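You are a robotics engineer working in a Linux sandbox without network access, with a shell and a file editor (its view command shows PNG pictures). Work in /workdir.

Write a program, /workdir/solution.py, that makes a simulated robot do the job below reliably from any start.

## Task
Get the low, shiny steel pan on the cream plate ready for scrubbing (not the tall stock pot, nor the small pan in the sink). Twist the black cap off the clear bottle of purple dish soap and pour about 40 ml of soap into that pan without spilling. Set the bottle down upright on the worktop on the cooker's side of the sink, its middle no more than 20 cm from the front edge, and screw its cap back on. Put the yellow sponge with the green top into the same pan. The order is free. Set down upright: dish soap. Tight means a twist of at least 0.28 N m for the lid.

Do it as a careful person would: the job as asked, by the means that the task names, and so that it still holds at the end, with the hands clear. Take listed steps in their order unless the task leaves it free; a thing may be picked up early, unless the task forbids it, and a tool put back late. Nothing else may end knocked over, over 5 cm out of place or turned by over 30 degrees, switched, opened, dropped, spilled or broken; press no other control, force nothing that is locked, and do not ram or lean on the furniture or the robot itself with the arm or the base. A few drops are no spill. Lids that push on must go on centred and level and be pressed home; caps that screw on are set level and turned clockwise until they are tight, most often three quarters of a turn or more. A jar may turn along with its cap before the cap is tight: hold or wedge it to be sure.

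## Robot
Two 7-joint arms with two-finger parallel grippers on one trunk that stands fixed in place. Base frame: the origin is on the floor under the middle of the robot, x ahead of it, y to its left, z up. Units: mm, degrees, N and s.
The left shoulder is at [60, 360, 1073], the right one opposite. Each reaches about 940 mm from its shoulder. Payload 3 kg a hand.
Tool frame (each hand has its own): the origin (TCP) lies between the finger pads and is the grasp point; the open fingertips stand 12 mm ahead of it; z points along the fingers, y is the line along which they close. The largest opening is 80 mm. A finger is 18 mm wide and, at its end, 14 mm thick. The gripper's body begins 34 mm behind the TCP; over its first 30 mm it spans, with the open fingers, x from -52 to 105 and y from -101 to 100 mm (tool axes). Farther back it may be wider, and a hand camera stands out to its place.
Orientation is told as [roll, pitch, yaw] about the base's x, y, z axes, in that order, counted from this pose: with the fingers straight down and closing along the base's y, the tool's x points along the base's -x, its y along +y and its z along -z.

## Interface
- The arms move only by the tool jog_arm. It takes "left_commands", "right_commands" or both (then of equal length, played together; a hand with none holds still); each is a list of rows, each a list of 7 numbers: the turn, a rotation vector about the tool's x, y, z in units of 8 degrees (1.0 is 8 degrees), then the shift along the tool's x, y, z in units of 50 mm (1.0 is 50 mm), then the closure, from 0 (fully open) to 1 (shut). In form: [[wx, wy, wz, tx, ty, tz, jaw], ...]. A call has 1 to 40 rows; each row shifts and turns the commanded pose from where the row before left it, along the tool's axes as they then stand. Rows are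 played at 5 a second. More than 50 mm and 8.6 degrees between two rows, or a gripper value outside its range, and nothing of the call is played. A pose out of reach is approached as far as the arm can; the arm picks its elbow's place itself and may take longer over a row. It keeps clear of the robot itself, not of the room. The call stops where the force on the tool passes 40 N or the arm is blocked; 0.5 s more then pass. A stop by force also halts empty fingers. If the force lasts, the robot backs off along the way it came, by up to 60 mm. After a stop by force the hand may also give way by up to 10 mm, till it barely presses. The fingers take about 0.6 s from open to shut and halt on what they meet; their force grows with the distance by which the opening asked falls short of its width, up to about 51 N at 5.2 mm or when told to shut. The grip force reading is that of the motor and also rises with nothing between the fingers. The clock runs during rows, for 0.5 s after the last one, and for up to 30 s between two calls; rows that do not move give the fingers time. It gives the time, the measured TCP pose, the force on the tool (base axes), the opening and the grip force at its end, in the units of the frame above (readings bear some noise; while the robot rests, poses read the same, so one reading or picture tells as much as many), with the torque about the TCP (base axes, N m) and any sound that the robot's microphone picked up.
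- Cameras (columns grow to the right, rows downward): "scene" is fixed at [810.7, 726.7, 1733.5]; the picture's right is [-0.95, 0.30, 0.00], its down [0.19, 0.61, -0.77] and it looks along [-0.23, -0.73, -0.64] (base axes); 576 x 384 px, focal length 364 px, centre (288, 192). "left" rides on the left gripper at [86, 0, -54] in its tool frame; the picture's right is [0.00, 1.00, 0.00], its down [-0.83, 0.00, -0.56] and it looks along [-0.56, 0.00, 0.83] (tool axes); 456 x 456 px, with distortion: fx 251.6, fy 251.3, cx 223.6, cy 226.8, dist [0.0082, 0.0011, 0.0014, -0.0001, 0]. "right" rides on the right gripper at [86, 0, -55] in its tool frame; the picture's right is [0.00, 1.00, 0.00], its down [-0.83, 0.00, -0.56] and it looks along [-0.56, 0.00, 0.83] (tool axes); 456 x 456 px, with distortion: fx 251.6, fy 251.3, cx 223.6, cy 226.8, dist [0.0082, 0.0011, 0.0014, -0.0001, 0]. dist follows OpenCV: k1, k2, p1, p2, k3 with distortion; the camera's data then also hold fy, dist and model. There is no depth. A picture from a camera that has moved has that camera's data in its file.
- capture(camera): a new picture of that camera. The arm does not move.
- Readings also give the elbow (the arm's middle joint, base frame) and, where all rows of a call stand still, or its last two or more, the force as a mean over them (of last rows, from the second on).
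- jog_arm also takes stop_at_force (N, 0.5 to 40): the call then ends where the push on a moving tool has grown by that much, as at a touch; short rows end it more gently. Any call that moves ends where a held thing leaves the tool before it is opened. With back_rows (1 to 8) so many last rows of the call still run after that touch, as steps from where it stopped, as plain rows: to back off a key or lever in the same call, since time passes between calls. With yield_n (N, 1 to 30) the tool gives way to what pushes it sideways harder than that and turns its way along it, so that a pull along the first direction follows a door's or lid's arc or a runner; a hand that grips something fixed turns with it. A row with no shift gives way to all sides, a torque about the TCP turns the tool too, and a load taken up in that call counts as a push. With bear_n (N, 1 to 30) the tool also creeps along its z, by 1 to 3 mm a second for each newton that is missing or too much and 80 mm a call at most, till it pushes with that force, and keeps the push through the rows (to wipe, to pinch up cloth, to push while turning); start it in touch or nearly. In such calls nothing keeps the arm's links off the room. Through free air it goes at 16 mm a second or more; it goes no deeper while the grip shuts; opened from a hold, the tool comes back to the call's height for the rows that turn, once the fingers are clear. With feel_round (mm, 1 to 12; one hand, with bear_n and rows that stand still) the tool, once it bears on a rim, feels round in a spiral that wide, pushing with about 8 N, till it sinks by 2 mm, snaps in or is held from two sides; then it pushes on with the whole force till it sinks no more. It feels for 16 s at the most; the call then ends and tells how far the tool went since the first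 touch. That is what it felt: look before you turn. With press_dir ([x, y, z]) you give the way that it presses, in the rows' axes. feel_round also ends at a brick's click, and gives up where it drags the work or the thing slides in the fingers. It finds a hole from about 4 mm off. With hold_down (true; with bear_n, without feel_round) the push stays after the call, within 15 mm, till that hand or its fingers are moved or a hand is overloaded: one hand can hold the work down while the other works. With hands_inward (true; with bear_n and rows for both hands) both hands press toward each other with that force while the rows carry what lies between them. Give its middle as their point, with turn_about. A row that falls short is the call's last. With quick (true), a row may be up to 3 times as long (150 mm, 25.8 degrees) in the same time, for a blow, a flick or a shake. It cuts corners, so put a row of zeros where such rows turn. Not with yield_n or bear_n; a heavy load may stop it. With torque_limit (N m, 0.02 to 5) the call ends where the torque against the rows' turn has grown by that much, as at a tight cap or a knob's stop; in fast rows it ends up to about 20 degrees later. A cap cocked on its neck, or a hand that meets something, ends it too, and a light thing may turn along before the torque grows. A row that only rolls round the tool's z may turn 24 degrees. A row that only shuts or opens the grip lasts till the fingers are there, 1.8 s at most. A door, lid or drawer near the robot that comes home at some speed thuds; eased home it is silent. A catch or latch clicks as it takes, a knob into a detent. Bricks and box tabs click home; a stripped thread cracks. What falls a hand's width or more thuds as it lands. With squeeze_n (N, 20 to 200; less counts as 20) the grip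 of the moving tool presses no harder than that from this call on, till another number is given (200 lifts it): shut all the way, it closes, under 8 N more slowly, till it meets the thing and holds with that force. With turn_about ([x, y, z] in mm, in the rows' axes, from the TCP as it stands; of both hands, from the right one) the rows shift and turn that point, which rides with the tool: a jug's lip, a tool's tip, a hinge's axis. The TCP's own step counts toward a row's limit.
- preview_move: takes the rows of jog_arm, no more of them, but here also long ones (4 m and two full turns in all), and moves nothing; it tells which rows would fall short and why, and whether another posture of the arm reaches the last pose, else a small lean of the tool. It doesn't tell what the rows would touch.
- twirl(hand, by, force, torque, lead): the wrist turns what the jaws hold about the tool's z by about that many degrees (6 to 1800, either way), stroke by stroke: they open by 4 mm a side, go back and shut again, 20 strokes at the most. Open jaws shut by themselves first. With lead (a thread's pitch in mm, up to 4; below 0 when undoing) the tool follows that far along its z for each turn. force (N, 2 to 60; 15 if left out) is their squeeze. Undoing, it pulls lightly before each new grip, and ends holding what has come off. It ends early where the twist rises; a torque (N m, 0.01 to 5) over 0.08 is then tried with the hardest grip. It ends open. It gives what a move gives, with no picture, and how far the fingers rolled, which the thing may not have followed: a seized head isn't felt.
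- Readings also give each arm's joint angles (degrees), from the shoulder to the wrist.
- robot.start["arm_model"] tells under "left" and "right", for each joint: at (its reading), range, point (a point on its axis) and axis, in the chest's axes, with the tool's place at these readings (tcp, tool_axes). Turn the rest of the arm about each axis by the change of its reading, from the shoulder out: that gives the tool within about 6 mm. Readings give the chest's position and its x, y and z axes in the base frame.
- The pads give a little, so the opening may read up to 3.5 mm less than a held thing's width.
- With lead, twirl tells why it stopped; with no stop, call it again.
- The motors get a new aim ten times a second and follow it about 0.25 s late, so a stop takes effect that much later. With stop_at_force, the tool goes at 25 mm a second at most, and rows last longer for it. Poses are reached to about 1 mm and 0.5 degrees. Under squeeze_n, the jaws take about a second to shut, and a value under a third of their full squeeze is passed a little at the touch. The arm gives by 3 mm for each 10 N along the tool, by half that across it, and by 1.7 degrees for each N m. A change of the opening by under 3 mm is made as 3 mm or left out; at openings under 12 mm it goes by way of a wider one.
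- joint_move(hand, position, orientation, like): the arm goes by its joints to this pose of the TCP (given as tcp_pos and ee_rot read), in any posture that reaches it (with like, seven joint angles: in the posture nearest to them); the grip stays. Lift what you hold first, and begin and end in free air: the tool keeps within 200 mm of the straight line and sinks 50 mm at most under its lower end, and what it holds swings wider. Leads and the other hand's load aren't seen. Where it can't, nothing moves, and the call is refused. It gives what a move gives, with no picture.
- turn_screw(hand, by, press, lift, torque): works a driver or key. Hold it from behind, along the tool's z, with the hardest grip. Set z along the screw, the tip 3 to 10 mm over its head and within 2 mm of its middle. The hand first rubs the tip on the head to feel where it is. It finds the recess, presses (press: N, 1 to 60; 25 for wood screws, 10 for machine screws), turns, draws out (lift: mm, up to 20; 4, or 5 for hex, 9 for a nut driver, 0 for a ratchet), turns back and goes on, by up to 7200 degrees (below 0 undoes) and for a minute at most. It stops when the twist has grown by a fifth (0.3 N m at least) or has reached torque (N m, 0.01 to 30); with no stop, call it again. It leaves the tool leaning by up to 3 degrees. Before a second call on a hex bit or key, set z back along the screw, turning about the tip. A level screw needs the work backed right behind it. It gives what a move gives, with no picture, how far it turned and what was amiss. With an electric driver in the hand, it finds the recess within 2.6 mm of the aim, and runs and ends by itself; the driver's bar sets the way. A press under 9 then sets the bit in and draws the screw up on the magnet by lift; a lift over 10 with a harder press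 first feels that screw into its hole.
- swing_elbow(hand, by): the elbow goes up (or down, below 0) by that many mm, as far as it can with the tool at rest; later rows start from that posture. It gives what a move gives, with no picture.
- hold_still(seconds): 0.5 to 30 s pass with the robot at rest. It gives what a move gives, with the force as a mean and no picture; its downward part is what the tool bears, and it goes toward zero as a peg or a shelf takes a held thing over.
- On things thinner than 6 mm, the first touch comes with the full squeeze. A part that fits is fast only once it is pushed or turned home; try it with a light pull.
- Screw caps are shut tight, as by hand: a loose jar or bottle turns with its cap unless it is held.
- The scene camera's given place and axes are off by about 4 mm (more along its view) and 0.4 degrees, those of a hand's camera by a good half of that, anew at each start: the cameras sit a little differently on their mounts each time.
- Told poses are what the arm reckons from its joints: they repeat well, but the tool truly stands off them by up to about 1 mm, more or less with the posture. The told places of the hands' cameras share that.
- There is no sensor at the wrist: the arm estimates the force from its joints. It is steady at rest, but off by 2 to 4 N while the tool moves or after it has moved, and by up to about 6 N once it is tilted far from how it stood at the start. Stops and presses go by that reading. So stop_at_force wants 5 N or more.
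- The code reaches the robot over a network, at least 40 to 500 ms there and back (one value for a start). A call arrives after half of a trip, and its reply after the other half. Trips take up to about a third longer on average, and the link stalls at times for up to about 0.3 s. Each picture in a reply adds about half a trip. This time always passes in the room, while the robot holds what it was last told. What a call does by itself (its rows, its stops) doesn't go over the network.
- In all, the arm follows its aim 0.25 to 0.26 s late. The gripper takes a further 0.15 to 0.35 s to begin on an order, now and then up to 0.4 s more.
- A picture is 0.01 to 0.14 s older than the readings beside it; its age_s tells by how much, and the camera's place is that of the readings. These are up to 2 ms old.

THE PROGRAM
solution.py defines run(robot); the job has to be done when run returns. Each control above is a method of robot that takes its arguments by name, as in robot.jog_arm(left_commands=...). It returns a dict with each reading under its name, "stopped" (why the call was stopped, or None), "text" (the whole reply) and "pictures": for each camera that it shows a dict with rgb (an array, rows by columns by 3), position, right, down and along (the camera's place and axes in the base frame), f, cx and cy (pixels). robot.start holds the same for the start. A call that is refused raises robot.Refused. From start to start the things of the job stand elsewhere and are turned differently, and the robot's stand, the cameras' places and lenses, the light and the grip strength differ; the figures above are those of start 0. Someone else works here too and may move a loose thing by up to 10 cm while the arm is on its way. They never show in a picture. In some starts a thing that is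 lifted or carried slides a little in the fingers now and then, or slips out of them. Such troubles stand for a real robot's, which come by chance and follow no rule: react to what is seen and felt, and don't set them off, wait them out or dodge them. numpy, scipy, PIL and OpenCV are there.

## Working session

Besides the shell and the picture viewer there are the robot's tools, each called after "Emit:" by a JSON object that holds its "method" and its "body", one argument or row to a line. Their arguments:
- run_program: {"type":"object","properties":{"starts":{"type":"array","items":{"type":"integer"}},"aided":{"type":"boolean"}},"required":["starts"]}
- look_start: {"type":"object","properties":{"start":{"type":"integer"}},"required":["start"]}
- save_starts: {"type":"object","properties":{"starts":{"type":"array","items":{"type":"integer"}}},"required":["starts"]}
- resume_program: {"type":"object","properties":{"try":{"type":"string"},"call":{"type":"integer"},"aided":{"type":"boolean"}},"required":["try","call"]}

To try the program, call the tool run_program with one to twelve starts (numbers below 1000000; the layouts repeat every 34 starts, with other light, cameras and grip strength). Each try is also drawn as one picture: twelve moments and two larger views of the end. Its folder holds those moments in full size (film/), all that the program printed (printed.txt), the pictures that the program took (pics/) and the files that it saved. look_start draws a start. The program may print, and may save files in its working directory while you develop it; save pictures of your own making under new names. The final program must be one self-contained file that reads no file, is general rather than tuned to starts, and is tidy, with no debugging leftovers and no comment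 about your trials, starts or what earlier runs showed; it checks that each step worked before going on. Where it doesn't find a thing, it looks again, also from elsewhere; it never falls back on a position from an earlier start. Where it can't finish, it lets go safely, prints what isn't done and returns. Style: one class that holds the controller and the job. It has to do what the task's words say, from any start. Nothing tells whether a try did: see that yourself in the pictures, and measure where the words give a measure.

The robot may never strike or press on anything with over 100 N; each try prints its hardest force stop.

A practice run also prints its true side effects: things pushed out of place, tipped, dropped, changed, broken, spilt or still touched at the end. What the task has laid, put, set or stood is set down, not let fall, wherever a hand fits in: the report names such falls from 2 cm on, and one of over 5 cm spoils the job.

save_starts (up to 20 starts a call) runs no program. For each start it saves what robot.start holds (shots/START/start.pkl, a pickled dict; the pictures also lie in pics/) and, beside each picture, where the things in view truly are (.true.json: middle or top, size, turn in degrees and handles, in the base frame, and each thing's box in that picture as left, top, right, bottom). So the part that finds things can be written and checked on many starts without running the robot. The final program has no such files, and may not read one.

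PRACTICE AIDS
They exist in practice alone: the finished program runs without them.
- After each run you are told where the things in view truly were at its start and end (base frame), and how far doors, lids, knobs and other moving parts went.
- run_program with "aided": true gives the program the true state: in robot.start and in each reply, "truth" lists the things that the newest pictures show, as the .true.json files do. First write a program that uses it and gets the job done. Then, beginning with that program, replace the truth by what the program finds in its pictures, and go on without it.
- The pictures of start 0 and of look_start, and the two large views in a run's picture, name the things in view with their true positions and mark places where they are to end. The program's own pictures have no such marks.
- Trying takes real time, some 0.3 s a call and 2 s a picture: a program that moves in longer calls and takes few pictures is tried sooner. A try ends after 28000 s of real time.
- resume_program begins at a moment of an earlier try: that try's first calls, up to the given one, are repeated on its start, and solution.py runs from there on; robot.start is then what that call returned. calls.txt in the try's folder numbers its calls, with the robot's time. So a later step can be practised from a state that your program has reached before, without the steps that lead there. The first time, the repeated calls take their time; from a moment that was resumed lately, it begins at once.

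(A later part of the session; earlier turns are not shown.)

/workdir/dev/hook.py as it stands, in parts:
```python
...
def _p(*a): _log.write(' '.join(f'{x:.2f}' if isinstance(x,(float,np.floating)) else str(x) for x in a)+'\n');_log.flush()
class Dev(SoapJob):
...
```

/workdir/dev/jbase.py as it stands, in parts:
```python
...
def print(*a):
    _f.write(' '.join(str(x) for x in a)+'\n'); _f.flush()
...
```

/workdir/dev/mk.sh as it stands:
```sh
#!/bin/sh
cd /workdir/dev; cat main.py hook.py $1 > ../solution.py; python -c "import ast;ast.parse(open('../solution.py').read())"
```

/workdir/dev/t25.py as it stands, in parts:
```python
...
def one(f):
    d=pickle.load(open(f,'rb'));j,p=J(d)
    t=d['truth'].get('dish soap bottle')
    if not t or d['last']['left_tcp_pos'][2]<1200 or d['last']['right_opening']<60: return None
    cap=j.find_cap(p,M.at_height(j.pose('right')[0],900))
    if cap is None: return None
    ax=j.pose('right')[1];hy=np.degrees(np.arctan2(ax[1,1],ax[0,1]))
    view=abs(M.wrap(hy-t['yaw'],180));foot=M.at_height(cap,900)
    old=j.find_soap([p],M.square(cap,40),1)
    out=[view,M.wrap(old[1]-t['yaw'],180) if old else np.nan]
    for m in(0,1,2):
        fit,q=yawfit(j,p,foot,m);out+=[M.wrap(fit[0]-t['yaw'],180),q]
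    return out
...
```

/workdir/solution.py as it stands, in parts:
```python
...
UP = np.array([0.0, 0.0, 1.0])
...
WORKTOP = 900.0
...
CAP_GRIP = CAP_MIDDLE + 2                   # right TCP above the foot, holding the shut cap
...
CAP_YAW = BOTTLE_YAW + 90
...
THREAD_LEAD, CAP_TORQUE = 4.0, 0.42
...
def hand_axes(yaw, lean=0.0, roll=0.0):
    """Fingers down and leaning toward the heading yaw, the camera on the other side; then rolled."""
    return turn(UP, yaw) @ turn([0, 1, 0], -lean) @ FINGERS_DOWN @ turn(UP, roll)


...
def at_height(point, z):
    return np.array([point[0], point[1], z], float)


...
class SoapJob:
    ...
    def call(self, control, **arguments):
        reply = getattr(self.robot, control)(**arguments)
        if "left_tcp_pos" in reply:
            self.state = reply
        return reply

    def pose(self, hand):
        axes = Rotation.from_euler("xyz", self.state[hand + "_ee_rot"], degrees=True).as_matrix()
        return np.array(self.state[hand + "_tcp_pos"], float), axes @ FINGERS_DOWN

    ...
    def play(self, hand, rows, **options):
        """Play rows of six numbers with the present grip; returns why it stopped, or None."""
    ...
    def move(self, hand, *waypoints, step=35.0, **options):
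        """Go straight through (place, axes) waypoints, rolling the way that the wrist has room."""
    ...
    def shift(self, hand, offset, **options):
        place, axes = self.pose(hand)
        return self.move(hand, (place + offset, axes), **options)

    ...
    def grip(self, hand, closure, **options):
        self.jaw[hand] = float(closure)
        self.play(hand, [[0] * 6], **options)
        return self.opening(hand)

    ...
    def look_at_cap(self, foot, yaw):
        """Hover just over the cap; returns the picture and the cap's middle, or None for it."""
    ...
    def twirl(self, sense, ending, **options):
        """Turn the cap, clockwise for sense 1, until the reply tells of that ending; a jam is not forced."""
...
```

View /workdir/dev/c.png

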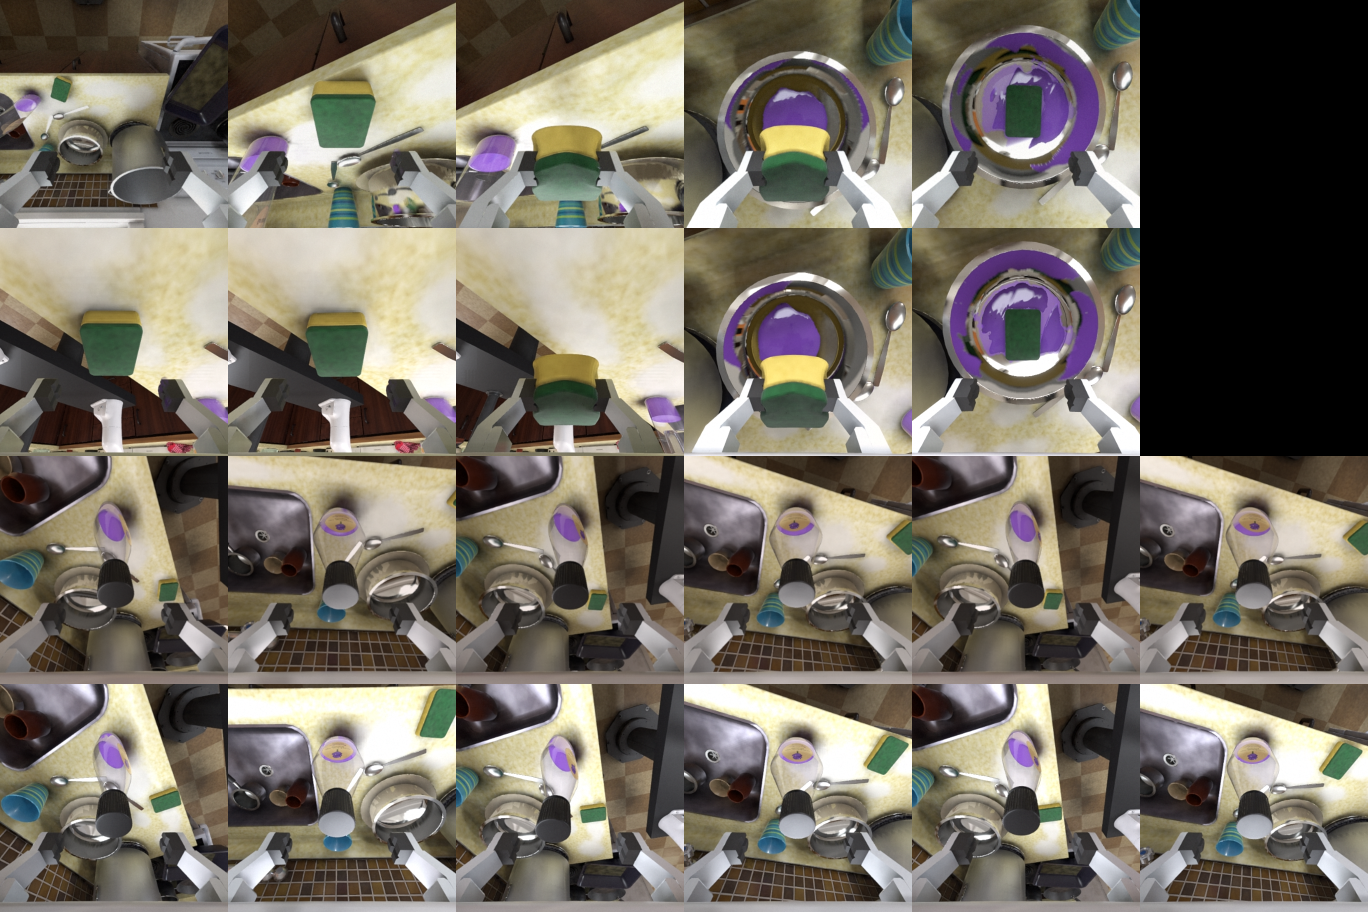

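```bash
cd /workdir && cmp solution.py dev/final_v4.py && echo same
```

```text
same
```

Emit:
{"method": "run_program", "body": {
  "starts": [310005,320010,330015,340020,350025,360030,370036,380041,390046,400051,410056,420061]
}}

```text
start 310005: the program ran to its end; ended at 333 s after 132 calls; force stops 0; side effects: none; picture: runs/060_start310005/film.png
truly, at the start (base frame, mm): dish soap bottle middle [561.0, -179.0, 1051.0], turned -66.0 degrees; steel pan middle [795.0, 37.0, 956.0], turned -90.0 degrees; sink bench top [560.0, 80.0, 900.0], turned -90.0 degrees; sponge middle [492.0, 131.0, 916.0]; lid middle [561.0, -179.0, 1189.0], turned -66.0 degrees
truly, at the end (base frame, mm): dish soap bottle middle [542.0, -197.0, 1051.0], turned -76.0 degrees; steel pan middle [795.0, 37.0, 956.0], turned -90.0 degrees; sink bench top [560.0, 80.0, 900.0], turned -90.0 degrees; sponge middle [778.0, 41.0, 930.0]; lid middle [542.0, -197.0, 1190.0], turned -1.0 degrees; spoon middle [625.0, -10.0, 904.0], turned -70.0 degrees; stock pot middle [810.0, 328.0, 1047.0], turned -46.0 degrees; dinner plate middle [793.0, 34.0, 912.0], turned -90.0 degrees; dinner plate middle [795.0, 302.0, 919.0], turned -90.0 degrees; dinner plate middle [795.0, 302.0, 912.0], turned -90.0 degrees
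truly, parts that move: cold tap turns from 0 (shut) to 90 (open) degrees: 0 at the start, 0 to 0 on the way, 0 at the end
Poured 40 ml.

start 320010: the program ran to its end; ended at 391 s after 162 calls; force stops 0; side effects: sponge was let fall 2 cm into its place; picture: runs/060_start320010/film.png
truly, at the start (base frame, mm): dish soap bottle middle [663.0, -253.0, 1051.0], turned 52.0 degrees; steel pan middle [895.0, -13.0, 956.0], turned -90.0 degrees; sink bench top [660.0, 30.0, 900.0], turned -90.0 degrees; sponge middle [588.0, 119.0, 916.0]; lid middle [663.0, -253.0, 1189.0], turned 52.0 degrees
truly, at the end (base frame, mm): dish soap bottle middle [635.0, -240.0, 1051.0], turned 105.0 degrees; steel pan middle [895.0, -13.0, 956.0], turned -90.0 degrees; sink bench top [660.0, 30.0, 900.0], turned -90.0 degrees; sponge middle [893.0, -11.0, 931.0]; lid middle [635.0, -240.0, 1190.0], turned 20.0 degrees; stock pot middle [910.0, 278.0, 1047.0], turned -46.0 degrees; spoon middle [725.0, -60.0, 904.0], turned -70.0 degrees; dinner plate middle [893.0, -16.0, 912.0], turned -90.0 degrees; dinner plate middle [895.0, 252.0, 919.0], turned -90.0 degrees; dinner plate middle [895.0, 252.0, 912.0], turned -90.0 degrees
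truly, parts that move: cold tap turns from 0 (shut) to 90 (open) degrees: 0 at the start, 0 to 0 on the way, 0 at the end; tap spout turns from -70 (shut) to 70 (open) degrees: 22 at the start, 22 to 22 on the way, 22 at the end; sink window lock turns from 0 (shut) to 90 (open) degrees: 0 at the start, 0 to 0 on the way, 0 at the end
Poured 40 ml.

start 330015: the program ran to its end; ended at 356 s after 150 calls; force stops 0; side effects: sponge was let fall 2 cm into its place; picture: runs/060_start330015/film.png
truly, at the start (base frame, mm): dish soap bottle middle [626.0, -149.0, 1051.0], turned 86.0 degrees; steel pan middle [845.0, 87.0, 956.0], turned -90.0 degrees; sink bench top [610.0, 130.0, 900.0], turned -90.0 degrees; sponge middle [541.0, 224.0, 916.0]; lid middle [626.0, -149.0, 1189.0], turned 86.0 degrees
truly, at the end (base frame, mm): dish soap bottle middle [592.0, -133.0, 1051.0], turned 105.0 degrees; steel pan middle [845.0, 87.0, 956.0], turned -90.0 degrees; sink bench top [610.0, 130.0, 900.0], turned -90.0 degrees; sponge middle [834.0, 92.0, 931.0]; lid middle [592.0, -133.0, 1190.0], turned 28.0 degrees; spoon middle [675.0, 40.0, 904.0], turned -70.0 degrees; stock pot middle [860.0, 378.0, 1047.0], turned -46.0 degrees; dinner plate middle [843.0, 84.0, 912.0], turned -90.0 degrees; dinner plate middle [845.0, 352.0, 919.0], turned -90.0 degrees; dinner plate middle [845.0, 352.0, 912.0], turned -90.0 degrees
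truly, parts that move: cold tap turns from 0 (shut) to 90 (open) degrees: 0 at the start, 0 to 0 on the way, 0 at the end; tap spout turns from -70 (shut) to 70 (open) degrees: 22 at the start, 22 to 22 on the way, 22 at the end; sink window lock turns from 0 (shut) to 90 (open) degrees: 0 at the start, 0 to 0 on the way, 0 at the end
Poured 40 ml.

start 340020: the program ran to its end; ended at 256 s after 122 calls; force stops 0; side effects: sponge was let fall 2 cm into its place; picture: runs/060_start340020/film.png
truly, at the start (base frame, mm): dish soap bottle middle [622.0, -272.0, 1051.0], turned 78.0 degrees; steel pan middle [845.0, -13.0, 956.0], turned -90.0 degrees; sink bench top [610.0, 30.0, 900.0], turned -90.0 degrees; sponge middle [534.0, 185.0, 916.0]; lid middle [622.0, -272.0, 1189.0], turned 78.0 degrees
truly, at the end (base frame, mm): dish soap bottle middle [585.0, -240.0, 1051.0], turned 105.0 degrees; steel pan middle [845.0, -13.0, 956.0], turned -90.0 degrees; sink bench top [610.0, 30.0, 900.0], turned -90.0 degrees; sponge middle [839.0, -12.0, 931.0]; lid middle [585.0, -240.0, 1190.0], turned 19.0 degrees; stock pot middle [860.0, 278.0, 1047.0], turned -46.0 degrees; spoon middle [675.0, -60.0, 904.0], turned -70.0 degrees; dinner plate middle [843.0, -16.0, 912.0], turned -90.0 degrees; dinner plate middle [845.0, 252.0, 919.0], turned -90.0 degrees; dinner plate middle [845.0, 252.0, 912.0], turned -90.0 degrees
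truly, parts that move: cold tap turns from 0 (shut) to 90 (open) degrees: 0 at the start, 0 to 0 on the way, 0 at the end
Poured 39 ml.

start 350025: the program ran to its end; ended at 298 s after 122 calls; force stops 0; side effects: sponge was let fall 2 cm into its place; picture: runs/060_start350025/film.png
truly, at the start (base frame, mm): dish soap bottle middle [680.0, -180.0, 1051.0], turned -90.0 degrees; steel pan middle [895.0, 37.0, 956.0], turned -90.0 degrees; sink bench top [660.0, 80.0, 900.0], turned -90.0 degrees; sponge middle [609.0, 338.0, 916.0]; lid middle [680.0, -180.0, 1189.0], turned -90.0 degrees
truly, at the end (base frame, mm): dish soap bottle middle [631.0, -188.0, 1051.0], turned -76.0 degrees; steel pan middle [895.0, 37.0, 956.0], turned -90.0 degrees; sink bench top [660.0, 80.0, 900.0], turned -90.0 degrees; sponge middle [891.0, 41.0, 931.0]; lid middle [631.0, -188.0, 1189.0], turned -166.0 degrees; spoon middle [725.0, -10.0, 904.0], turned -70.0 degrees; stock pot middle [910.0, 328.0, 1047.0], turned -46.0 degrees; dinner plate middle [893.0, 34.0, 912.0], turned -90.0 degrees; dinner plate middle [895.0, 302.0, 919.0], turned -90.0 degrees; dinner plate middle [895.0, 302.0, 912.0], turned -90.0 degrees
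truly, parts that move: cold tap turns from 0 (shut) to 90 (open) degrees: 0 at the start, 0 to 0 on the way, 0 at the end; tap spout turns from -70 (shut) to 70 (open) degrees: 22 at the start, 22 to 22 on the way, 22 at the end; sink window lock turns from 0 (shut) to 90 (open) degrees: 0 at the start, 0 to 0 on the way, 0 at the end; back right ring dial turns from 0 (shut) to 210 (open) degrees: 0 at the start, 0 to 0 on the way, 0 at the end
Poured 39 ml.

start 360030: the program ran to its end; ended at 291 s after 127 calls; force stops 0; side effects: none; picture: runs/060_start360030/film.png
truly, at the start (base frame, mm): dish soap bottle middle [614.0, -132.0, 1051.0], turned -1.0 degrees; steel pan middle [845.0, 87.0, 956.0], turned -90.0 degrees; sink bench top [610.0, 130.0, 900.0], turned -90.0 degrees; sponge middle [547.0, 396.0, 916.0]; lid middle [614.0, -132.0, 1189.0], turned -1.0 degrees
truly, at the end (base frame, mm): dish soap bottle middle [580.0, -131.0, 1051.0], turned -78.0 degrees; steel pan middle [845.0, 87.0, 956.0], turned -90.0 degrees; sink bench top [610.0, 130.0, 900.0], turned -90.0 degrees; sponge middle [826.0, 93.0, 930.0]; lid middle [580.0, -131.0, 1189.0], turned -166.0 degrees; spoon middle [675.0, 40.0, 904.0], turned -70.0 degrees; stock pot middle [860.0, 378.0, 1047.0], turned -46.0 degrees; dinner plate middle [843.0, 84.0, 912.0], turned -90.0 degrees; dinner plate middle [845.0, 352.0, 919.0], turned -90.0 degrees; dinner plate middle [845.0, 352.0, 912.0], turned -90.0 degrees
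truly, parts that move: cold tap turns from 0 (shut) to 90 (open) degrees: 0 at the start, 0 to 0 on the way, 0 at the end; back right ring dial turns from 0 (shut) to 210 (open) degrees: 0 at the start, 0 to 0 on the way, 0 at the end
Poured 40 ml.

start 370036: the program ran to its end; ended at 294 s after 131 calls; force stops 0; side effects: none; picture: runs/060_start370036/film.png
truly, at the start (base frame, mm): dish soap bottle middle [561.0, -146.0, 1051.0], turned -140.0 degrees; steel pan middle [795.0, 87.0, 956.0], turned -90.0 degrees; sink bench top [560.0, 130.0, 900.0], turned -90.0 degrees; sponge middle [512.0, 72.0, 916.0]; lid middle [561.0, -146.0, 1189.0], turned -140.0 degrees
truly, at the end (base frame, mm): dish soap bottle middle [544.0, -134.0, 1051.0], turned -74.0 degrees; steel pan middle [795.0, 87.0, 956.0], turned -90.0 degrees; sink bench top [560.0, 130.0, 900.0], turned -90.0 degrees; sponge middle [784.0, 89.0, 930.0]; lid middle [544.0, -134.0, 1190.0], turned -162.0 degrees; spoon middle [625.0, 40.0, 904.0], turned -70.0 degrees; stock pot middle [810.0, 378.0, 1047.0], turned -46.0 degrees; dinner plate middle [793.0, 84.0, 912.0], turned -90.0 degrees; dinner plate middle [795.0, 352.0, 919.0], turned -90.0 degrees; dinner plate middle [795.0, 352.0, 912.0], turned -90.0 degrees
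truly, parts that move: cold tap turns from 0 (shut) to 90 (open) degrees: 0 at the start, 0 to 0 on the way, 0 at the end; sink window lock turns from 0 (shut) to 90 (open) degrees: 0 at the start, 0 to 0 on the way, 0 at the end
Poured 37 ml.

start 380041: the program ran to its end; ended at 330 s after 150 calls; force stops 0; side effects: none; picture: runs/060_start380041/film.png
truly, at the start (base frame, mm): dish soap bottle middle [662.0, -177.0, 1051.0], turned 104.0 degrees; steel pan middle [895.0, 37.0, 956.0], turned -90.0 degrees; sink bench top [660.0, 80.0, 900.0], turned -90.0 degrees; sponge middle [602.0, -21.0, 916.0]; lid middle [662.0, -177.0, 1189.0], turned 104.0 degrees
truly, at the end (base frame, mm): dish soap bottle middle [631.0, -191.0, 1051.0], turned 101.0 degrees; steel pan middle [895.0, 37.0, 956.0], turned -90.0 degrees; sink bench top [660.0, 80.0, 900.0], turned -90.0 degrees; sponge middle [886.0, 41.0, 931.0]; lid middle [631.0, -191.0, 1190.0], turned 9.0 degrees; spoon middle [725.0, -10.0, 904.0], turned -70.0 degrees; stock pot middle [910.0, 328.0, 1047.0], turned -46.0 degrees; dinner plate middle [893.0, 34.0, 912.0], turned -90.0 degrees; dinner plate middle [895.0, 302.0, 919.0], turned -90.0 degrees; dinner plate middle [895.0, 302.0, 912.0], turned -90.0 degrees
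truly, parts that move: cold tap turns from 0 (shut) to 90 (open) degrees: 0 at the start, 0 to 0 on the way, 0 at the end; tap spout turns from -70 (shut) to 70 (open) degrees: 22 at the start, 22 to 22 on the way, 22 at the end; sink window lock turns from 0 (shut) to 90 (open) degrees: 0 at the start, 0 to 0 on the way, 0 at the end
Poured 42 ml.

start 390046: the program ran to its end; ended at 287 s after 122 calls; force stops 0; side effects: none; picture: runs/060_start390046/film.png
truly, at the start (base frame, mm): dish soap bottle middle [630.0, -180.0, 1051.0], turned -90.0 degrees; steel pan middle [845.0, 37.0, 956.0], turned -90.0 degrees; sink bench top [610.0, 80.0, 900.0], turned -90.0 degrees; sponge middle [564.0, 195.0, 916.0]; lid middle [630.0, -180.0, 1189.0], turned -90.0 degrees
truly, at the end (base frame, mm): dish soap bottle middle [588.0, -183.0, 1051.0], turned -72.0 degrees; steel pan middle [845.0, 37.0, 956.0], turned -90.0 degrees; sink bench top [610.0, 80.0, 900.0], turned -90.0 degrees; sponge middle [829.0, 38.0, 930.0]; lid middle [588.0, -183.0, 1190.0], turned -152.0 degrees; spoon middle [675.0, -10.0, 904.0], turned -70.0 degrees; stock pot middle [860.0, 328.0, 1047.0], turned -46.0 degrees; dinner plate middle [843.0, 34.0, 912.0], turned -90.0 degrees; dinner plate middle [845.0, 302.0, 919.0], turned -90.0 degrees; dinner plate middle [845.0, 302.0, 912.0], turned -90.0 degrees
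truly, parts that move: cold tap turns from 0 (shut) to 90 (open) degrees: 0 at the start, 0 to 0 on the way, 0 at the end
Poured 41 ml.

start 400051: the program ran to its end; ended at 281 s after 130 calls; force stops 0; side effects: sponge was let fall 2 cm into its place; picture: runs/060_start400051/film.png
truly, at the start (base frame, mm): dish soap bottle middle [680.0, -130.0, 1051.0], turned -90.0 degrees; steel pan middle [895.0, 87.0, 956.0], turned -90.0 degrees; sink bench top [660.0, 130.0, 900.0], turned -90.0 degrees; sponge middle [596.0, 76.0, 916.0]; lid middle [680.0, -130.0, 1189.0], turned -90.0 degrees
truly, at the end (base frame, mm): dish soap bottle middle [630.0, -134.0, 1051.0], turned -75.0 degrees; steel pan middle [895.0, 87.0, 956.0], turned -90.0 degrees; sink bench top [660.0, 130.0, 900.0], turned -90.0 degrees; sponge middle [882.0, 93.0, 931.0]; lid middle [630.0, -134.0, 1190.0], turned -164.0 degrees; spoon middle [725.0, 40.0, 904.0], turned -70.0 degrees; stock pot middle [910.0, 378.0, 1047.0], turned -46.0 degrees; dinner plate middle [893.0, 84.0, 912.0], turned -90.0 degrees; dinner plate middle [895.0, 352.0, 919.0], turned -90.0 degrees; dinner plate middle [895.0, 352.0, 912.0], turned -90.0 degrees
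truly, parts that move: cold tap turns from 0 (shut) to 90 (open) degrees: 0 at the start, 0 to 0 on the way, 0 at the end; tap spout turns from -70 (shut) to 70 (open) degrees: 22 at the start, 22 to 22 on the way, 22 at the end; sink window lock turns from 0 (shut) to 90 (open) degrees: 0 at the start, 0 to 0 on the way, 0 at the end
Poured 42 ml.

start 410056: the program ran to its end; ended at 273 s after 131 calls; force stops 0; side effects: none; picture: runs/060_start410056/film.png
truly, at the start (base frame, mm): dish soap bottle middle [630.0, -230.0, 1051.0], turned -90.0 degrees; steel pan middle [845.0, -13.0, 956.0], turned -90.0 degrees; sink bench top [610.0, 30.0, 900.0], turned -90.0 degrees; sponge middle [546.0, 290.0, 916.0]; lid middle [630.0, -230.0, 1189.0], turned -90.0 degrees
truly, at the end (base frame, mm): dish soap bottle middle [584.0, -236.0, 1051.0], turned -75.0 degrees; steel pan middle [845.0, -13.0, 956.0], turned -90.0 degrees; sink bench top [610.0, 30.0, 900.0], turned -90.0 degrees; sponge middle [835.0, -5.0, 931.0]; lid middle [584.0, -236.0, 1190.0], turned -156.0 degrees; stock pot middle [860.0, 278.0, 1047.0], turned -46.0 degrees; spoon middle [675.0, -60.0, 904.0], turned -70.0 degrees; dinner plate middle [843.0, -16.0, 912.0], turned -90.0 degrees; dinner plate middle [845.0, 252.0, 919.0], turned -90.0 degrees; dinner plate middle [845.0, 252.0, 912.0], turned -90.0 degrees
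truly, parts that move: cold tap turns from 0 (shut) to 90 (open) degrees: 0 at the start, 0 to 0 on the way, 0 at the end
Poured 41 ml.

start 420061: the program ran to its end; ended at 283 s after 124 calls; force stops 1, the hardest at 40 N; side effects: none; picture: runs/060_start420061/film.png
truly, at the start (base frame, mm): dish soap bottle middle [611.0, -188.0, 1051.0], turned -15.0 degrees; steel pan middle [845.0, 37.0, 956.0], turned -90.0 degrees; sink bench top [610.0, 80.0, 900.0], turned -90.0 degrees; sponge middle [566.0, 309.0, 916.0]; lid middle [611.0, -188.0, 1189.0], turned -15.0 degrees
truly, at the end (base frame, mm): dish soap bottle middle [583.0, -181.0, 1051.0], turned -74.0 degrees; steel pan middle [845.0, 37.0, 956.0], turned -90.0 degrees; sink bench top [610.0, 80.0, 900.0], turned -90.0 degrees; sponge middle [829.0, 44.0, 930.0]; lid middle [583.0, -181.0, 1189.0], turned -165.0 degrees; spoon middle [675.0, -10.0, 904.0], turned -70.0 degrees; stock pot middle [860.0, 328.0, 1047.0], turned -46.0 degrees; dinner plate middle [843.0, 34.0, 912.0], turned -90.0 degrees; dinner plate middle [845.0, 302.0, 919.0], turned -90.0 degrees; dinner plate middle [845.0, 302.0, 912.0], turned -90.0 degrees
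truly, parts that move: cold tap turns from 0 (shut) to 90 (open) degrees: 0 at the start, 0 to 0 on the way, 0 at the end; tap spout turns from -70 (shut) to 70 (open) degrees: 22 at the start, 22 to 22 on the way, 22 at the end; sink window lock turns from 0 (shut) to 90 (open) degrees: 0 at the start, 0 to 0 on the way, 0 at the end; back right ring dial turns from 0 (shut) to 210 (open) degrees: 0 at the start, 0 to 0 on the way, 0 at the end
Poured 38 ml.
```

```bash
cd /workdir; python dev/verify.py 060 2>&1 | tail -14; cat runs/060_start310005/calls.txt | tr '\n' ';'; echo; echo; cat runs/060_start420061/calls.txt | tr '\n' ';'
```

```text
tart310005 [48.5 39.5] ml 40.8 Poured 40 ml.
tart320010 [43.1 43.5 35.4 34.2] ml 40.2 Poured 40 ml.
tart330015 [47.2 38.6] ml 39.0 Poured 40 ml.
tart340020 [48.  39.9] ml 37.0 Poured 39 ml.
tart350025 [52.1 43.6] ml 38.2 Poured 39 ml.
tart360030 [41.9 32.9] ml 40.5 Poured 40 ml.
tart370036 [43.5 35.5] ml 35.9 Poured 37 ml.
tart380041 [57.3 50.  48. ] ml 42.0 Poured 42 ml.
tart390046 [48.7 39.7] ml 41.0 Poured 41 ml.
tart400051 [55.7 46.1] ml 43.4 Poured 42 ml.
tart410056 [43.3 33.9] ml 42.6 Poured 41 ml.
tart420061 [44.7 36.4] ml 37.5 Poured 38 ml.
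1 3.7 s jog_arm;2 6.8 s jog_arm;3 8.1 s jog_arm;4 8.2 s capture;5 11.3 s jog_arm;6 11.4 s capture;7 12.9 s jog_arm;8 15.2 s jog_arm;9 16.9 s jog_arm;10 18.1 s jog_arm;11 19.6 s jog_arm;12 21.0 s jog_arm;13 22.1 s jog_arm;14 24.5 s jog_arm;15 24.7 s capture;16 28.0 s jog_arm;17 28.1 s capture;18 32.9 s jog_arm;19 33.1 s capture;20 36.7 s jog_arm;21 42.0 s joint_move;22 43.4 s jog_arm;23 45.1 s jog_arm;24 46.2 s jog_arm;25 46.3 s capture;26 48.3 s jog_arm;27 50.0 s jog_arm;28 51.9 s jog_arm;29 52.8 s jog_arm;30 52.9 s capture;31 54.9 s jog_arm;32 57.1 s jog_arm;33 120.6 s twirl;34 122.2 s jog_arm;35 124.0 s jog_arm;36 124.1 s capture;37 125.8 s jog_arm;38 126.0 s capture;39 129.1 s jog_arm;40 130.5 s jog_arm;41 132.8 s jog_arm;42 138.6 s jog_arm;43 138.8 s capture;44 142.9 s jog_arm;45 143.1 s capture;46 144.8 s jog_arm;47 147.0 s hold_still;48 147.1 s capture;49 148.9 s jog_arm;50 151.0 s hold_still;51 151.2 s capture;52 152.9 s jog_arm;53 155.1 s hold_still;54 155.2 s capture;55 157.0 s jog_arm;56 159.1 s hold_still;57 159.2 s capture;58 161.0 s jog_arm;59 163.1 s hold_still;60 163.3 s capture;61 165.1 s jog_arm;62 167.2 s hold_still;63 167.4 s capture;64 169.1 s jog_arm;65 171.3 s hold_still;66 171.4 s capture;67 173.2 s jog_arm;68 175.3 s hold_still;69 175.5 s capture;70 177.2 s jog_arm;71 179.3 s hold_still;72 179.5 s capture;73 181.2 s jog_arm;74 183.4 s hold_still;75 183.5 s capture;76 185.3 s jog_arm;77 187.5 s hold_still;78 187.6 s capture;79 189.4 s jog_arm;80 191.5 s hold_still;81 191.7 s capture;82 193.4 s jog_arm;83 195.6 s hold_still;84 195.8 s capture;85 196.7 s jog_arm;86 199.4 s hold_still;87 202.4 s jog_arm;88 207.3 s jog_arm;89 210.1 s jog_arm;90 214.3 s jog_arm;91 215.6 s jog_arm;92 217.4 s jog_arm;93 217.6 s capture;94 222.5 s jog_arm;95 222.7 s capture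;96 226.5 s jog_arm;97 227.3 s jog_arm;98 229.1 s jog_arm;99 230.8 s jog_arm;100 231.0 s capture;101 234.0 s jog_arm;102 235.9 s jog_arm;103 246.1 s jog_arm;104 247.3 s jog_arm;105 248.6 s jog_arm;106 249.8 s jog_arm;107 287.1 s twirl;108 288.4 s jog_arm;109 289.6 s jog_arm;110 290.8 s jog_arm;111 291.0 s capture;112 292.9 s jog_arm;113 295.3 s jog_arm;114 296.1 s jog_arm;115 297.2 s jog_arm;116 299.0 s jog_arm;117 303.0 s joint_move;118 305.4 s jog_arm;119 305.5 s capture;120 306.5 s jog_arm;121 308.7 s jog_arm;122 310.2 s jog_arm;123 311.8 s jog_arm;124 312.0 s capture;125 320.7 s jog_arm;126 320.9 s capture;127 322.6 s jog_arm;128 326.7 s jog_arm;129 328.0 s jog_arm;130 330.0 s jog_arm;131 330.2 s capture;132 332.4 s jog_arm;

1 3.5 s jog_arm;2 5.4 s jog_arm;3 6.5 s jog_arm;4 6.7 s capture;5 9.7 s jog_arm;6 9.9 s capture;7 11.3 s jog_arm;8 13.7 s jog_arm;9 15.4 s jog_arm;10 18.1 s jog_arm;11 19.5 s jog_arm;12 21.2 s jog_arm;13 22.3 s jog_arm;14 24.8 s jog_arm;15 25.0 s capture;16 28.2 s jog_arm;17 28.4 s capture;18 33.5 s jog_arm;19 33.6 s capture;20 37.3 s jog_arm;21 41.9 s joint_move;22 43.3 s jog_arm;23 45.0 s jog_arm;24 46.1 s jog_arm;25 46.3 s capture;26 48.2 s jog_arm;27 49.9 s jog_arm;28 51.8 s jog_arm;29 52.6 s jog_arm;30 52.8 s capture;31 54.8 s jog_arm;32 57.1 s jog_arm;33 89.4 s twirl;34 91.1 s jog_arm;35 97.0 s jog_arm;36 97.2 s capture;37 99.1 s jog_arm;38 99.3 s capture;39 102.9 s jog_arm;40 104.3 s jog_arm;41 106.6 s jog_arm;42 111.9 s jog_arm;43 112.1 s capture;44 116.1 s jog_arm;45 116.3 s capture;46 118.1 s jog_arm;47 120.3 s hold_still;48 120.5 s capture;49 122.3 s jog_arm;50 124.5 s hold_still;51 124.6 s capture;52 126.5 s jog_arm;53 128.6 s hold_still;54 128.8 s capture;55 130.6 s jog_arm;56 132.8 s hold_still;57 133.0 s capture;58 134.8 s jog_arm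;59 137.0 s hold_still;60 137.2 s capture;61 139.0 s jog_arm;62 141.2 s hold_still;63 141.4 s capture;64 143.2 s jog_arm;65 145.4 s hold_still;66 145.6 s capture;67 147.4 s jog_arm;68 149.6 s hold_still;69 149.7 s capture;70 151.6 s jog_arm;71 153.7 s hold_still;72 153.9 s capture;73 155.7 s jog_arm;74 157.9 s hold_still;75 158.1 s capture;76 159.9 s jog_arm;77 162.1 s hold_still;78 162.3 s capture;79 163.4 s jog_arm;80 166.1 s hold_still;81 169.2 s jog_arm;82 174.1 s jog_arm;83 176.9 s jog_arm;84 181.2 s jog_arm;85 182.5 s jog_arm;86 184.2 s jog_arm;87 184.4 s capture;88 189.3 s jog_arm;89 189.5 s capture;90 193.2 s jog_arm;91 194.1 s jog_arm;92 195.7 s jog_arm;93 197.4 s jog_arm;94 197.6 s capture;95 200.1 s jog_arm;96 202.0 s jog_arm;97 209.3 s jog_arm;98 210.7 s jog_arm;99 238.5 s twirl;100 239.8 s jog_arm;101 241.1 s jog_arm;102 242.6 s jog_arm;103 242.8 s capture;104 244.5 s jog_arm;105 246.9 s jog_arm;106 247.8 s jog_arm;107 248.9 s jog_arm;108 251.6 s jog_arm;109 255.4 s joint_move;110 258.1 s jog_arm;111 258.3 s capture;112 259.4 s jog_arm;113 261.7 s jog_arm;114 263.2 s jog_arm;115 264.9 s jog_arm;116 265.1 s capture;117 271.3 s jog_arm;118 271.5 s capture;119 273.3 s jog_arm;120 277.2 s jog_arm;121 278.5 s jog_arm;122 280.6 s jog_arm;123 280.7 s capture;124 282.9 s jog_arm;
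```

View /workdir/dev/sheet.png

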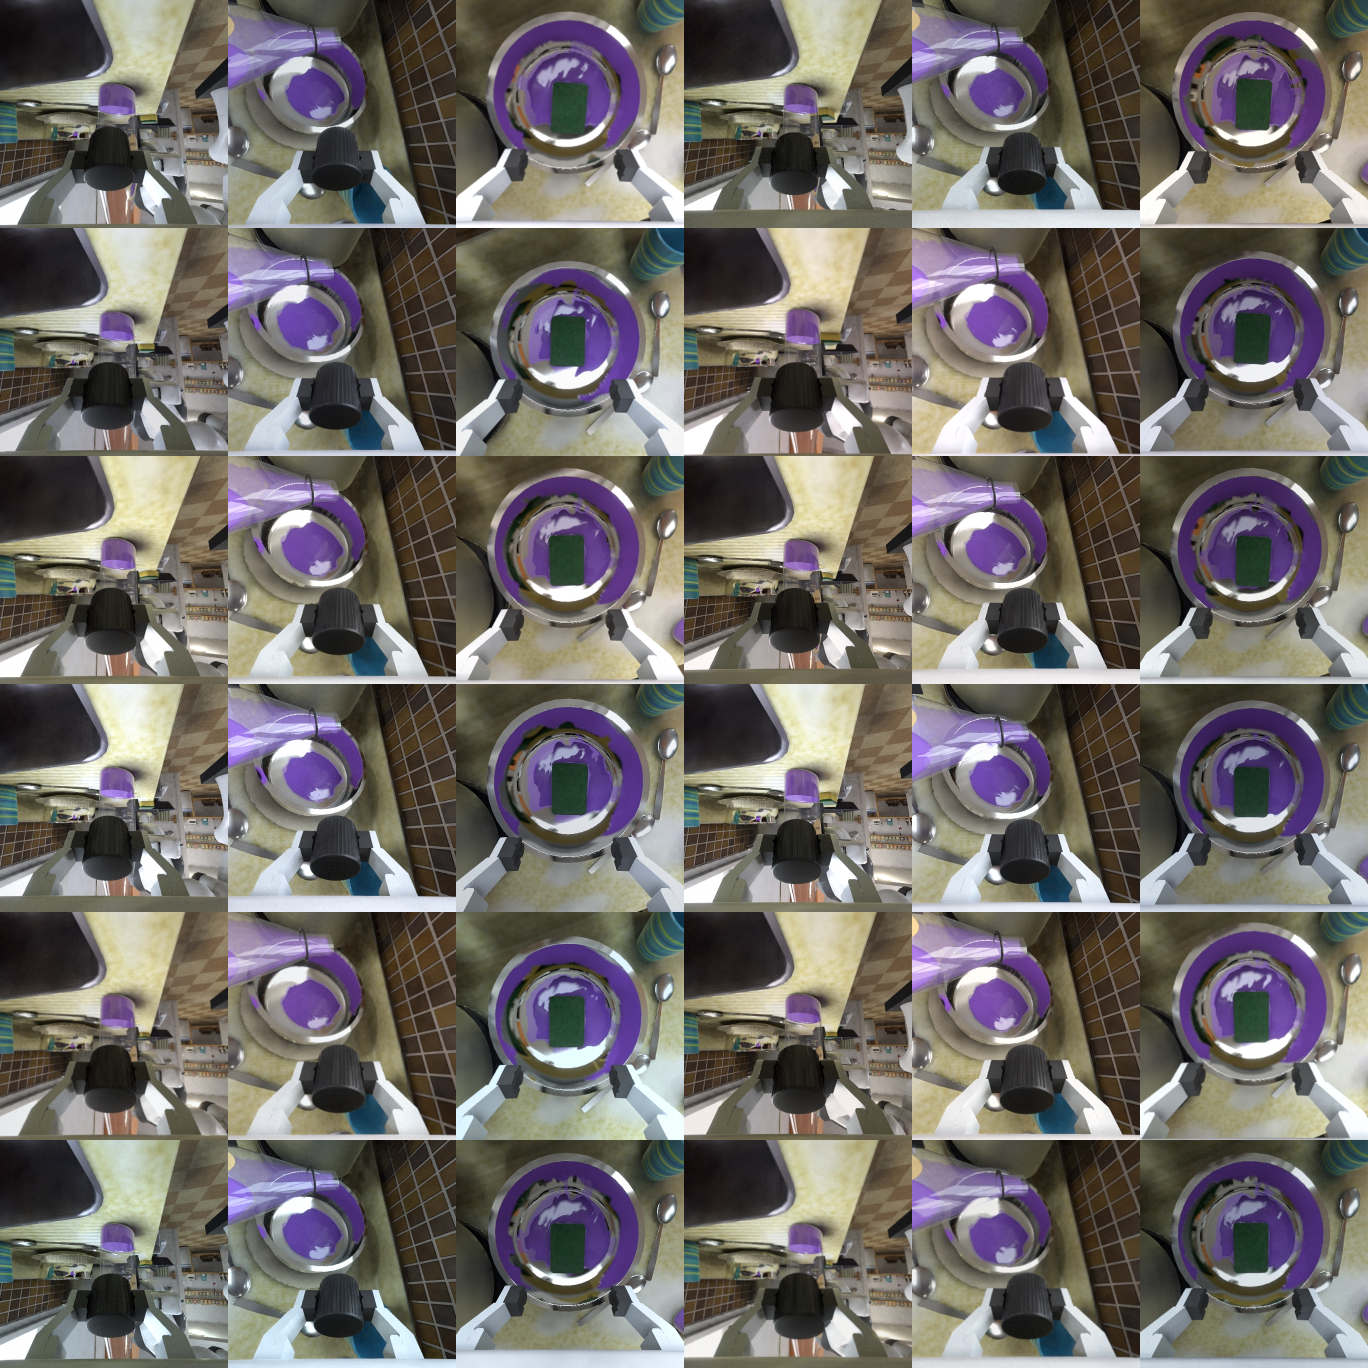

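```bash
cd /workdir && grep -l "torque" dev/x*.py dev/e*.py; for f in dev/x3.py dev/x4.py dev/x5.py dev/x6.py; do echo "== $f"; cat $f | head -30; done
```

```text
dev/e2.py
dev/e6.py
dev/e7.py
== dev/x3.py
def run(robot):
    j=Dev(robot);j.pan=np.array([845,-13,918.]);j.jaw={'left':1.,'right':1.}
    def vol():
        r=j.call('capture',camera='right');return round(float(j.puddle_volume(j.develop('right',r['pictures']['right']))),1)
    if REST!=5.5: j.play('left',[[0,0,-(5.5-REST)/8,0,0,0]])
    out=[];d=D0
    for i in range(N):
        roll=np.array([0,0,(REST+d)/8,0,0,0])
        j.play('left',[-roll]+[0*roll]*HOLD+[roll])
        j.call('hold_still',seconds=1.2);a=vol();out.append(f'{d:.2f}:{a}')
        d+=STEP
        if a>33: break
    print(REST,HOLD,' '.join(out))
REST,HOLD,D0,STEP,N=10.0,2,2.0,0.35,24
== dev/x4.py
class Dev2(Dev):
    def survey(s):
        Dev.survey(s)
        k=int(s.robot.start['left_tcp_pos'][0]*10)%4
        a=[np.array(v,float) for v in([-70,-70,0],[0,100,0],[70,70,0],[90,-40,0])]
        s.bottle=(s.bottle[0]+a[k],s.bottle[1]+30)
        s.sponge=(s.sponge[0]+[a[0],-a[2]*[1,-1,1]*[1,.3,1],a[3],a[0]*[1,0,0]][k],s.sponge[1]+40)
        s.pan=s.pan+[a[0]*[1,-1,1],a[0],-a[1]*.6,a[1]*.6][k];s.off=[a[0],a[0]*[1,0,0],-a[1],a[0]*[.5,1,1]][k]
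        print('offsets',k)
    def lay_sponge(s):
        s.pan=s.pan+s.off;Dev.lay_sponge(s)
def run(robot):
    job=Dev2(robot)
    try: job.work()
    except Exception as e:
        _p(_tb.format_exc());print('FAILED',repr(e)[:300])
class Dev3(Dev2):
    dropped=False
    def carry_sponge(s):
        if not s.dropped:
            s.dropped=True
            p=s.spot+[15,330,150]
            s.move('left',(at_height(s.pose('left')[0],1080),s.pose('left')[1]),(p,hand_axes(-90,45,180)))
            s.grip('left',0);s.jaw['left']=.47
            s.call('hold_still',seconds=1)
        return Dev2.carry_sponge(s)
Dev2_=Dev2
def run(robot):
    job=Dev3(robot)
    try: job.work()
== dev/x5.py
class Dev2(Dev):
    done=False
    def shift(s,hand,off,**k):
        import sys
        if sys._getframe(1).f_code.co_name=='take_cap_off' and not s.done:
            s.done=True
            Dev.shift(s,hand,12*UP,**k)
            s.grip('right',0.4);s.call('hold_still',seconds=1)
            s.jaw['right']=1.0
            return 'left the tool'
        return Dev.shift(s,hand,off,**k)
def run(robot):
    job=Dev2(robot)
    try: job.work()
    except Exception as e:
        _p(_tb.format_exc());print('FAILED',repr(e)[:300])
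== dev/x6.py
class Dev2(Dev):
    done=False
    def pour(s):
        Dev.pour(s)
        if not s.done:
            s.done=True;print('displaced set-down')
            s.move('left',s.side_pose(s.spot,up=20),s.side_pose(s.spot+[-4,-34,0],up=20),step=10)
            s.move("left", s.side_pose(s.spot+[-4,-34,0], up=-6), step=3, stop_at_force=10)
def run(robot):
    job=Dev2(robot)
    try: job.work()
    except Exception as e:
        _p(_tb.format_exc());print('FAILED',repr(e)[:300])
def _unscrew(s):
    Dev.unscrew(s)
    print('sunk cap')
    p=s.bottle[0]+CAP_GRIP*UP;a=hand_axes(CAP_YAW)
    s.move('right',(p+40*UP,a));s.move('right',(p+5*UP,a),step=3,stop_at_force=6)
    s.grip('right',.4);s.move('right',(p+18*UP,a),step=5);s.grip('right',1);s.move('right',(p+70*UP,a),step=8)
Dev2.unscrew=_unscrew
```

```bash
cd /workdir && cat dev/e7.py; cat > dev/x10.py <<'EOF'
def run(robot):
    s=Dev(robot)
    s.jaw={'left':1.,'right':0.}
    try:
        _p(robot.start['text'][:1500])
        if robot.start['right_opening']<40:
            s.jaw['right']=1.
            z=s.pose('right')[0][2]
            s.play('right',[[0]*6]*2,bear_n=8,feel_round=5);_p(s.state['text'][:1800])
            s.move('right',(at_height(s.pose('right')[0],WORKTOP+CAP_GRIP-3),hand_axes(CAP_YAW)),step=3,stop_at_force=6);_p(s.state['text'][-400:])
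            tight=s.twirl(1,'twist',force=30,torque=CAP_TORQUE);_p(s.state['text'][-600:])
            s.grip('right',0);s.shift('right',42*UP,step=15)
        p=s.pose('right')[0]
        _,cap=s.look_at_cap(at_height(p,WORKTOP),CAP_YAW)
        s.grip('right',.3);s.move('right',(at_height(cap,WORKTOP+CAP_GRIP),hand_axes(CAP_YAW)),step=10,stop_at_force=8)
        s.grip('right',1,squeeze_n=200);s.call('hold_still',seconds=1)
        t0=s.state['right_wrist_torque'][2];out=[]
        for i in range(16):
            s.play('right',[[0,0,-1.5/8,0,0,0],[0]*6,[0]*6])
            out.append(round(abs(s.state['right_wrist_torque'][2]-t0),2))
        print('undo twist',out)
    except Exception as e:
        _p(_tb.format_exc());print('FAILED',repr(e)[:300])
EOF
sh dev/mk.sh x10.py
```

```text
def tilted(yaw,t): return rot(UP,yaw)@rot([0,1,0],-t)@R0
def run(robot):
    b=J(robot); t0=time.time(); T=b.truth
    K=np.array(T['sink bench']['top'])-[560,80,900]
    b.go('left',[540,130,1300],tilted(-10,10)); b.cap('left','survey'); b.go('left',[430,260,1330],down(0))
    for k in range(2):
        c=np.array(T['lid']['centre']); dy=(-75-T['lid']['yaw']+90)%180-90
        b.go('right',c+[0,0,[90,40][k]],down(15-dy)); b.cap('right','cap%d'%k)
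    c=np.array(T['lid']['centre'])
    b.go('right',c+[0,0,1],step=10)
    b.grip('right',1); b.held={'right':'lid'}; b.cap('right','capheld')
    W=np.array([535,-160,900.])+K
    b.path('right',[(c+[0,0,16],down(15-dy)),(W+[0,0,305],down(15))],step=15)
    b.go('right',W+[0,0,289],down(15),step=5); b.show('right','down')
    b.held={}
    b.grip('right',.4); b.cap('right','placed')
    z=hdir(-75);R=frame(z,-UP);g=np.array(T['dish soap bottle']['centre']);g[2]=1045
    b.jm('left',g-120*z+[0,0,80],R,like=[20,10,10,130,125,60,-150])
    b.path('left',[(g-90*z+[0,0,10],R)],step=25); b.cap('left','pregrasp')
    b.path('left',[(g-35*z,R)],step=25);b.go('left',g-16.5*z,R,step=6)
    b.grip('left',1); b.held={'left':'dish soap bottle'}; pl,Rl=b.pose('left'); b.cap('left','grasp')
    b.go('right',np.array(T['lid']['centre'])+[0,0,2],down(15))
    r=b.call('twirl',hand='right',by=-720,lead=-4,force=45); b.show('right','twirl'); b.jaw['right']=1.
    b.held['right']='lid'
    pr,Rr=b.pose('right')
    b.go('right',pr+[0,0,36],step=8); b.roll_to('right',0); b.go('right',pr+[0,0,36],down(15)); b.cap('right','neck');b.cap('left','open')
    P=np.array(T['steel pan']['centre'])
    mouth=np.array([P[0]-15,P[1],1075.]); Tp=mouth-158*hdir(15)-17*z
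    Rw=tilted(75,42); Wp=np.array([Tp[0]-25,Tp[1]-150,1035])
    b.path('right',[(pr+[10,-130,50],down(60))])
    b.go('left',pl+[0,0,30],step=10)
    b.go('left',Tp,R,step=20)
    b.path('right',[(Wp+[0,0,150],Rw),(Wp,Rw)],step=30); b.show('right','watch')
    b.cap('right','lev0'); b.cap('left','lev0')
    for th in [94,96,98]:
        b.go('left',Tp,rot(z,-88)@R,turn=5)
        b.go('left',Tp,rot(z,-th)@R,turn=1); b.show('left','pour')
        b.cap('right','pour%d'%th)
        b.call('hold_still',seconds=8); b.cap('right','poured%d'%th); b.cap('left','poured%d'%th); b.cap('scene','poured%d'%th)
        b.go('left',Tp,R,turn=5)
        b.cap('right','lev%da'%th)
        b.call('hold_still',seconds=15)
        b.cap('right','lev%db'%th)
    b.path('right',[(Wp+[0,0,150],Rw),(pr+[10,-130,50],down(60))])
    b.go('left',pl+[0,0,30],R,step=20)
    b.go('left',pl+[0,0,0],R,step=8); b.show('left','down')
    b.grip('left',0.1); b.held.pop('left'); c=np.array(T['dish soap bottle']['centre']); c[2]=1045
    b.go('left',c-16.5*z,R,step=6); b.grip('left',1)
    c=np.array(T['dish soap bottle']['centre']); print('bottle',T['dish soap bottle'])
    off=b.pose('right')[1].T@(np.array(T['lid']['centre'])-b.pose('right')[0]); q=np.r_[c[:2],pr[2]]-down(15)@off
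    b.path('right',[(q+[0,0,45],down(15)),(q+[0,0,36],down(15))]); b.cap('right','neck2')
    b.go('right',q+[0,0,-12],down(15),step=3,stop_at_force=6); b.show('right','seat'); print(pr,T['lid'])
    b.held={}
    if T['lid']['centre'][2]<1205:
        r=b.call('twirl',hand='right',by=720,lead=4,force=30,torque=0.42); b.show('right','twirl'); print(r['text'][-120:].split('\n'),T['lid']); 
    print(time.time()-t0,b.last['time_s'])
```

Emit:
{"method": "resume_program", "body": {
  "try": "060_start310005",
  "call": 111
}}

```text
start 310005: the program ran to its end; ended at 320 s after 22 calls; force stops 0; side effects: dish soap is still touched; dish soap/cap is still touched; picture: runs/061_start310005/film.png
truly, at the start (base frame, mm): dish soap bottle middle [561.0, -179.0, 1051.0], turned -66.0 degrees; steel pan middle [795.0, 37.0, 956.0], turned -90.0 degrees; sink bench top [560.0, 80.0, 900.0], turned -90.0 degrees; sponge middle [492.0, 131.0, 916.0]; lid middle [561.0, -179.0, 1189.0], turned -66.0 degrees
truly, at the end (base frame, mm): dish soap bottle middle [543.0, -194.0, 1052.0], turned -76.0 degrees; steel pan middle [795.0, 37.0, 956.0], turned -90.0 degrees; sink bench top [560.0, 80.0, 900.0], turned -90.0 degrees; sponge middle [492.0, 131.0, 916.0]; lid middle [544.0, -195.0, 1191.0], turned 23.0 degrees; spoon middle [625.0, -10.0, 904.0], turned -70.0 degrees; spoon middle [728.0, -150.0, 904.0], turned -28.0 degrees; dinner plate middle [793.0, 34.0, 912.0], turned -90.0 degrees; mug middle [891.0, -191.0, 953.0], turned -18.0 degrees; brown jar middle [785.0, -360.0, 815.0], turned -90.0 degrees
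truly, parts that move: cold tap turns from 0 (shut) to 90 (open) degrees: 0 at the start, 0 to 0 on the way, 0 at the end; tap spout turns from -70 (shut) to 70 (open) degrees: 22 at the start, 22 to 22 on the way, 22 at the end
undo twist [0.3, 0.5, 0.58, 0.53, 0.42, 0.39, 0.37, 0.37, 0.3, 0.28, 0.33, 0.37, 0.33, 0.32, 0.18, 0.15]
```

Emit:
{"method": "resume_program", "body": {
  "try": "060_start420061",
  "call": 96
}}

```text
start 420061: the program ran to its end; ended at 283 s after 27 calls; force stops 0; side effects: dish soap is still touched; dish soap/cap is still touched; picture: runs/062_start420061/film.png
truly, at the start (base frame, mm): dish soap bottle middle [611.0, -188.0, 1051.0], turned -15.0 degrees; steel pan middle [845.0, 37.0, 956.0], turned -90.0 degrees; sink bench top [610.0, 80.0, 900.0], turned -90.0 degrees; sponge middle [566.0, 309.0, 916.0]; lid middle [611.0, -188.0, 1189.0], turned -15.0 degrees
truly, at the end (base frame, mm): dish soap bottle middle [585.0, -181.0, 1052.0], turned -75.0 degrees; steel pan middle [845.0, 37.0, 956.0], turned -90.0 degrees; sink bench top [610.0, 80.0, 900.0], turned -90.0 degrees; sponge middle [566.0, 309.0, 916.0]; lid middle [585.0, -180.0, 1190.0], turned -142.0 degrees; spoon middle [675.0, -10.0, 904.0], turned -70.0 degrees; spoon middle [778.0, -150.0, 904.0], turned -28.0 degrees; dinner plate middle [843.0, 34.0, 912.0], turned -90.0 degrees; mug middle [941.0, -191.0, 953.0], turned -18.0 degrees; brown jar middle [835.0, -360.0, 815.0], turned -90.0 degrees
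truly, parts that move: cold tap turns from 0 (shut) to 90 (open) degrees: 0 at the start, 0 to 0 on the way, 0 at the end; tap spout turns from -70 (shut) to 70 (open) degrees: 22 at the start, 22 to 22 on the way, 22 at the end; sink window lock turns from 0 (shut) to 90 (open) degrees: 0 at the start, 0 to 0 on the way, 0 at the end
undo twist [0.61, 0.7, 0.69, 0.66, 0.66, 0.7, 0.6, 0.51, 0.4, 0.44, 0.42, 0.35, 0.36, 0.38, 0.31, 0.28]
```

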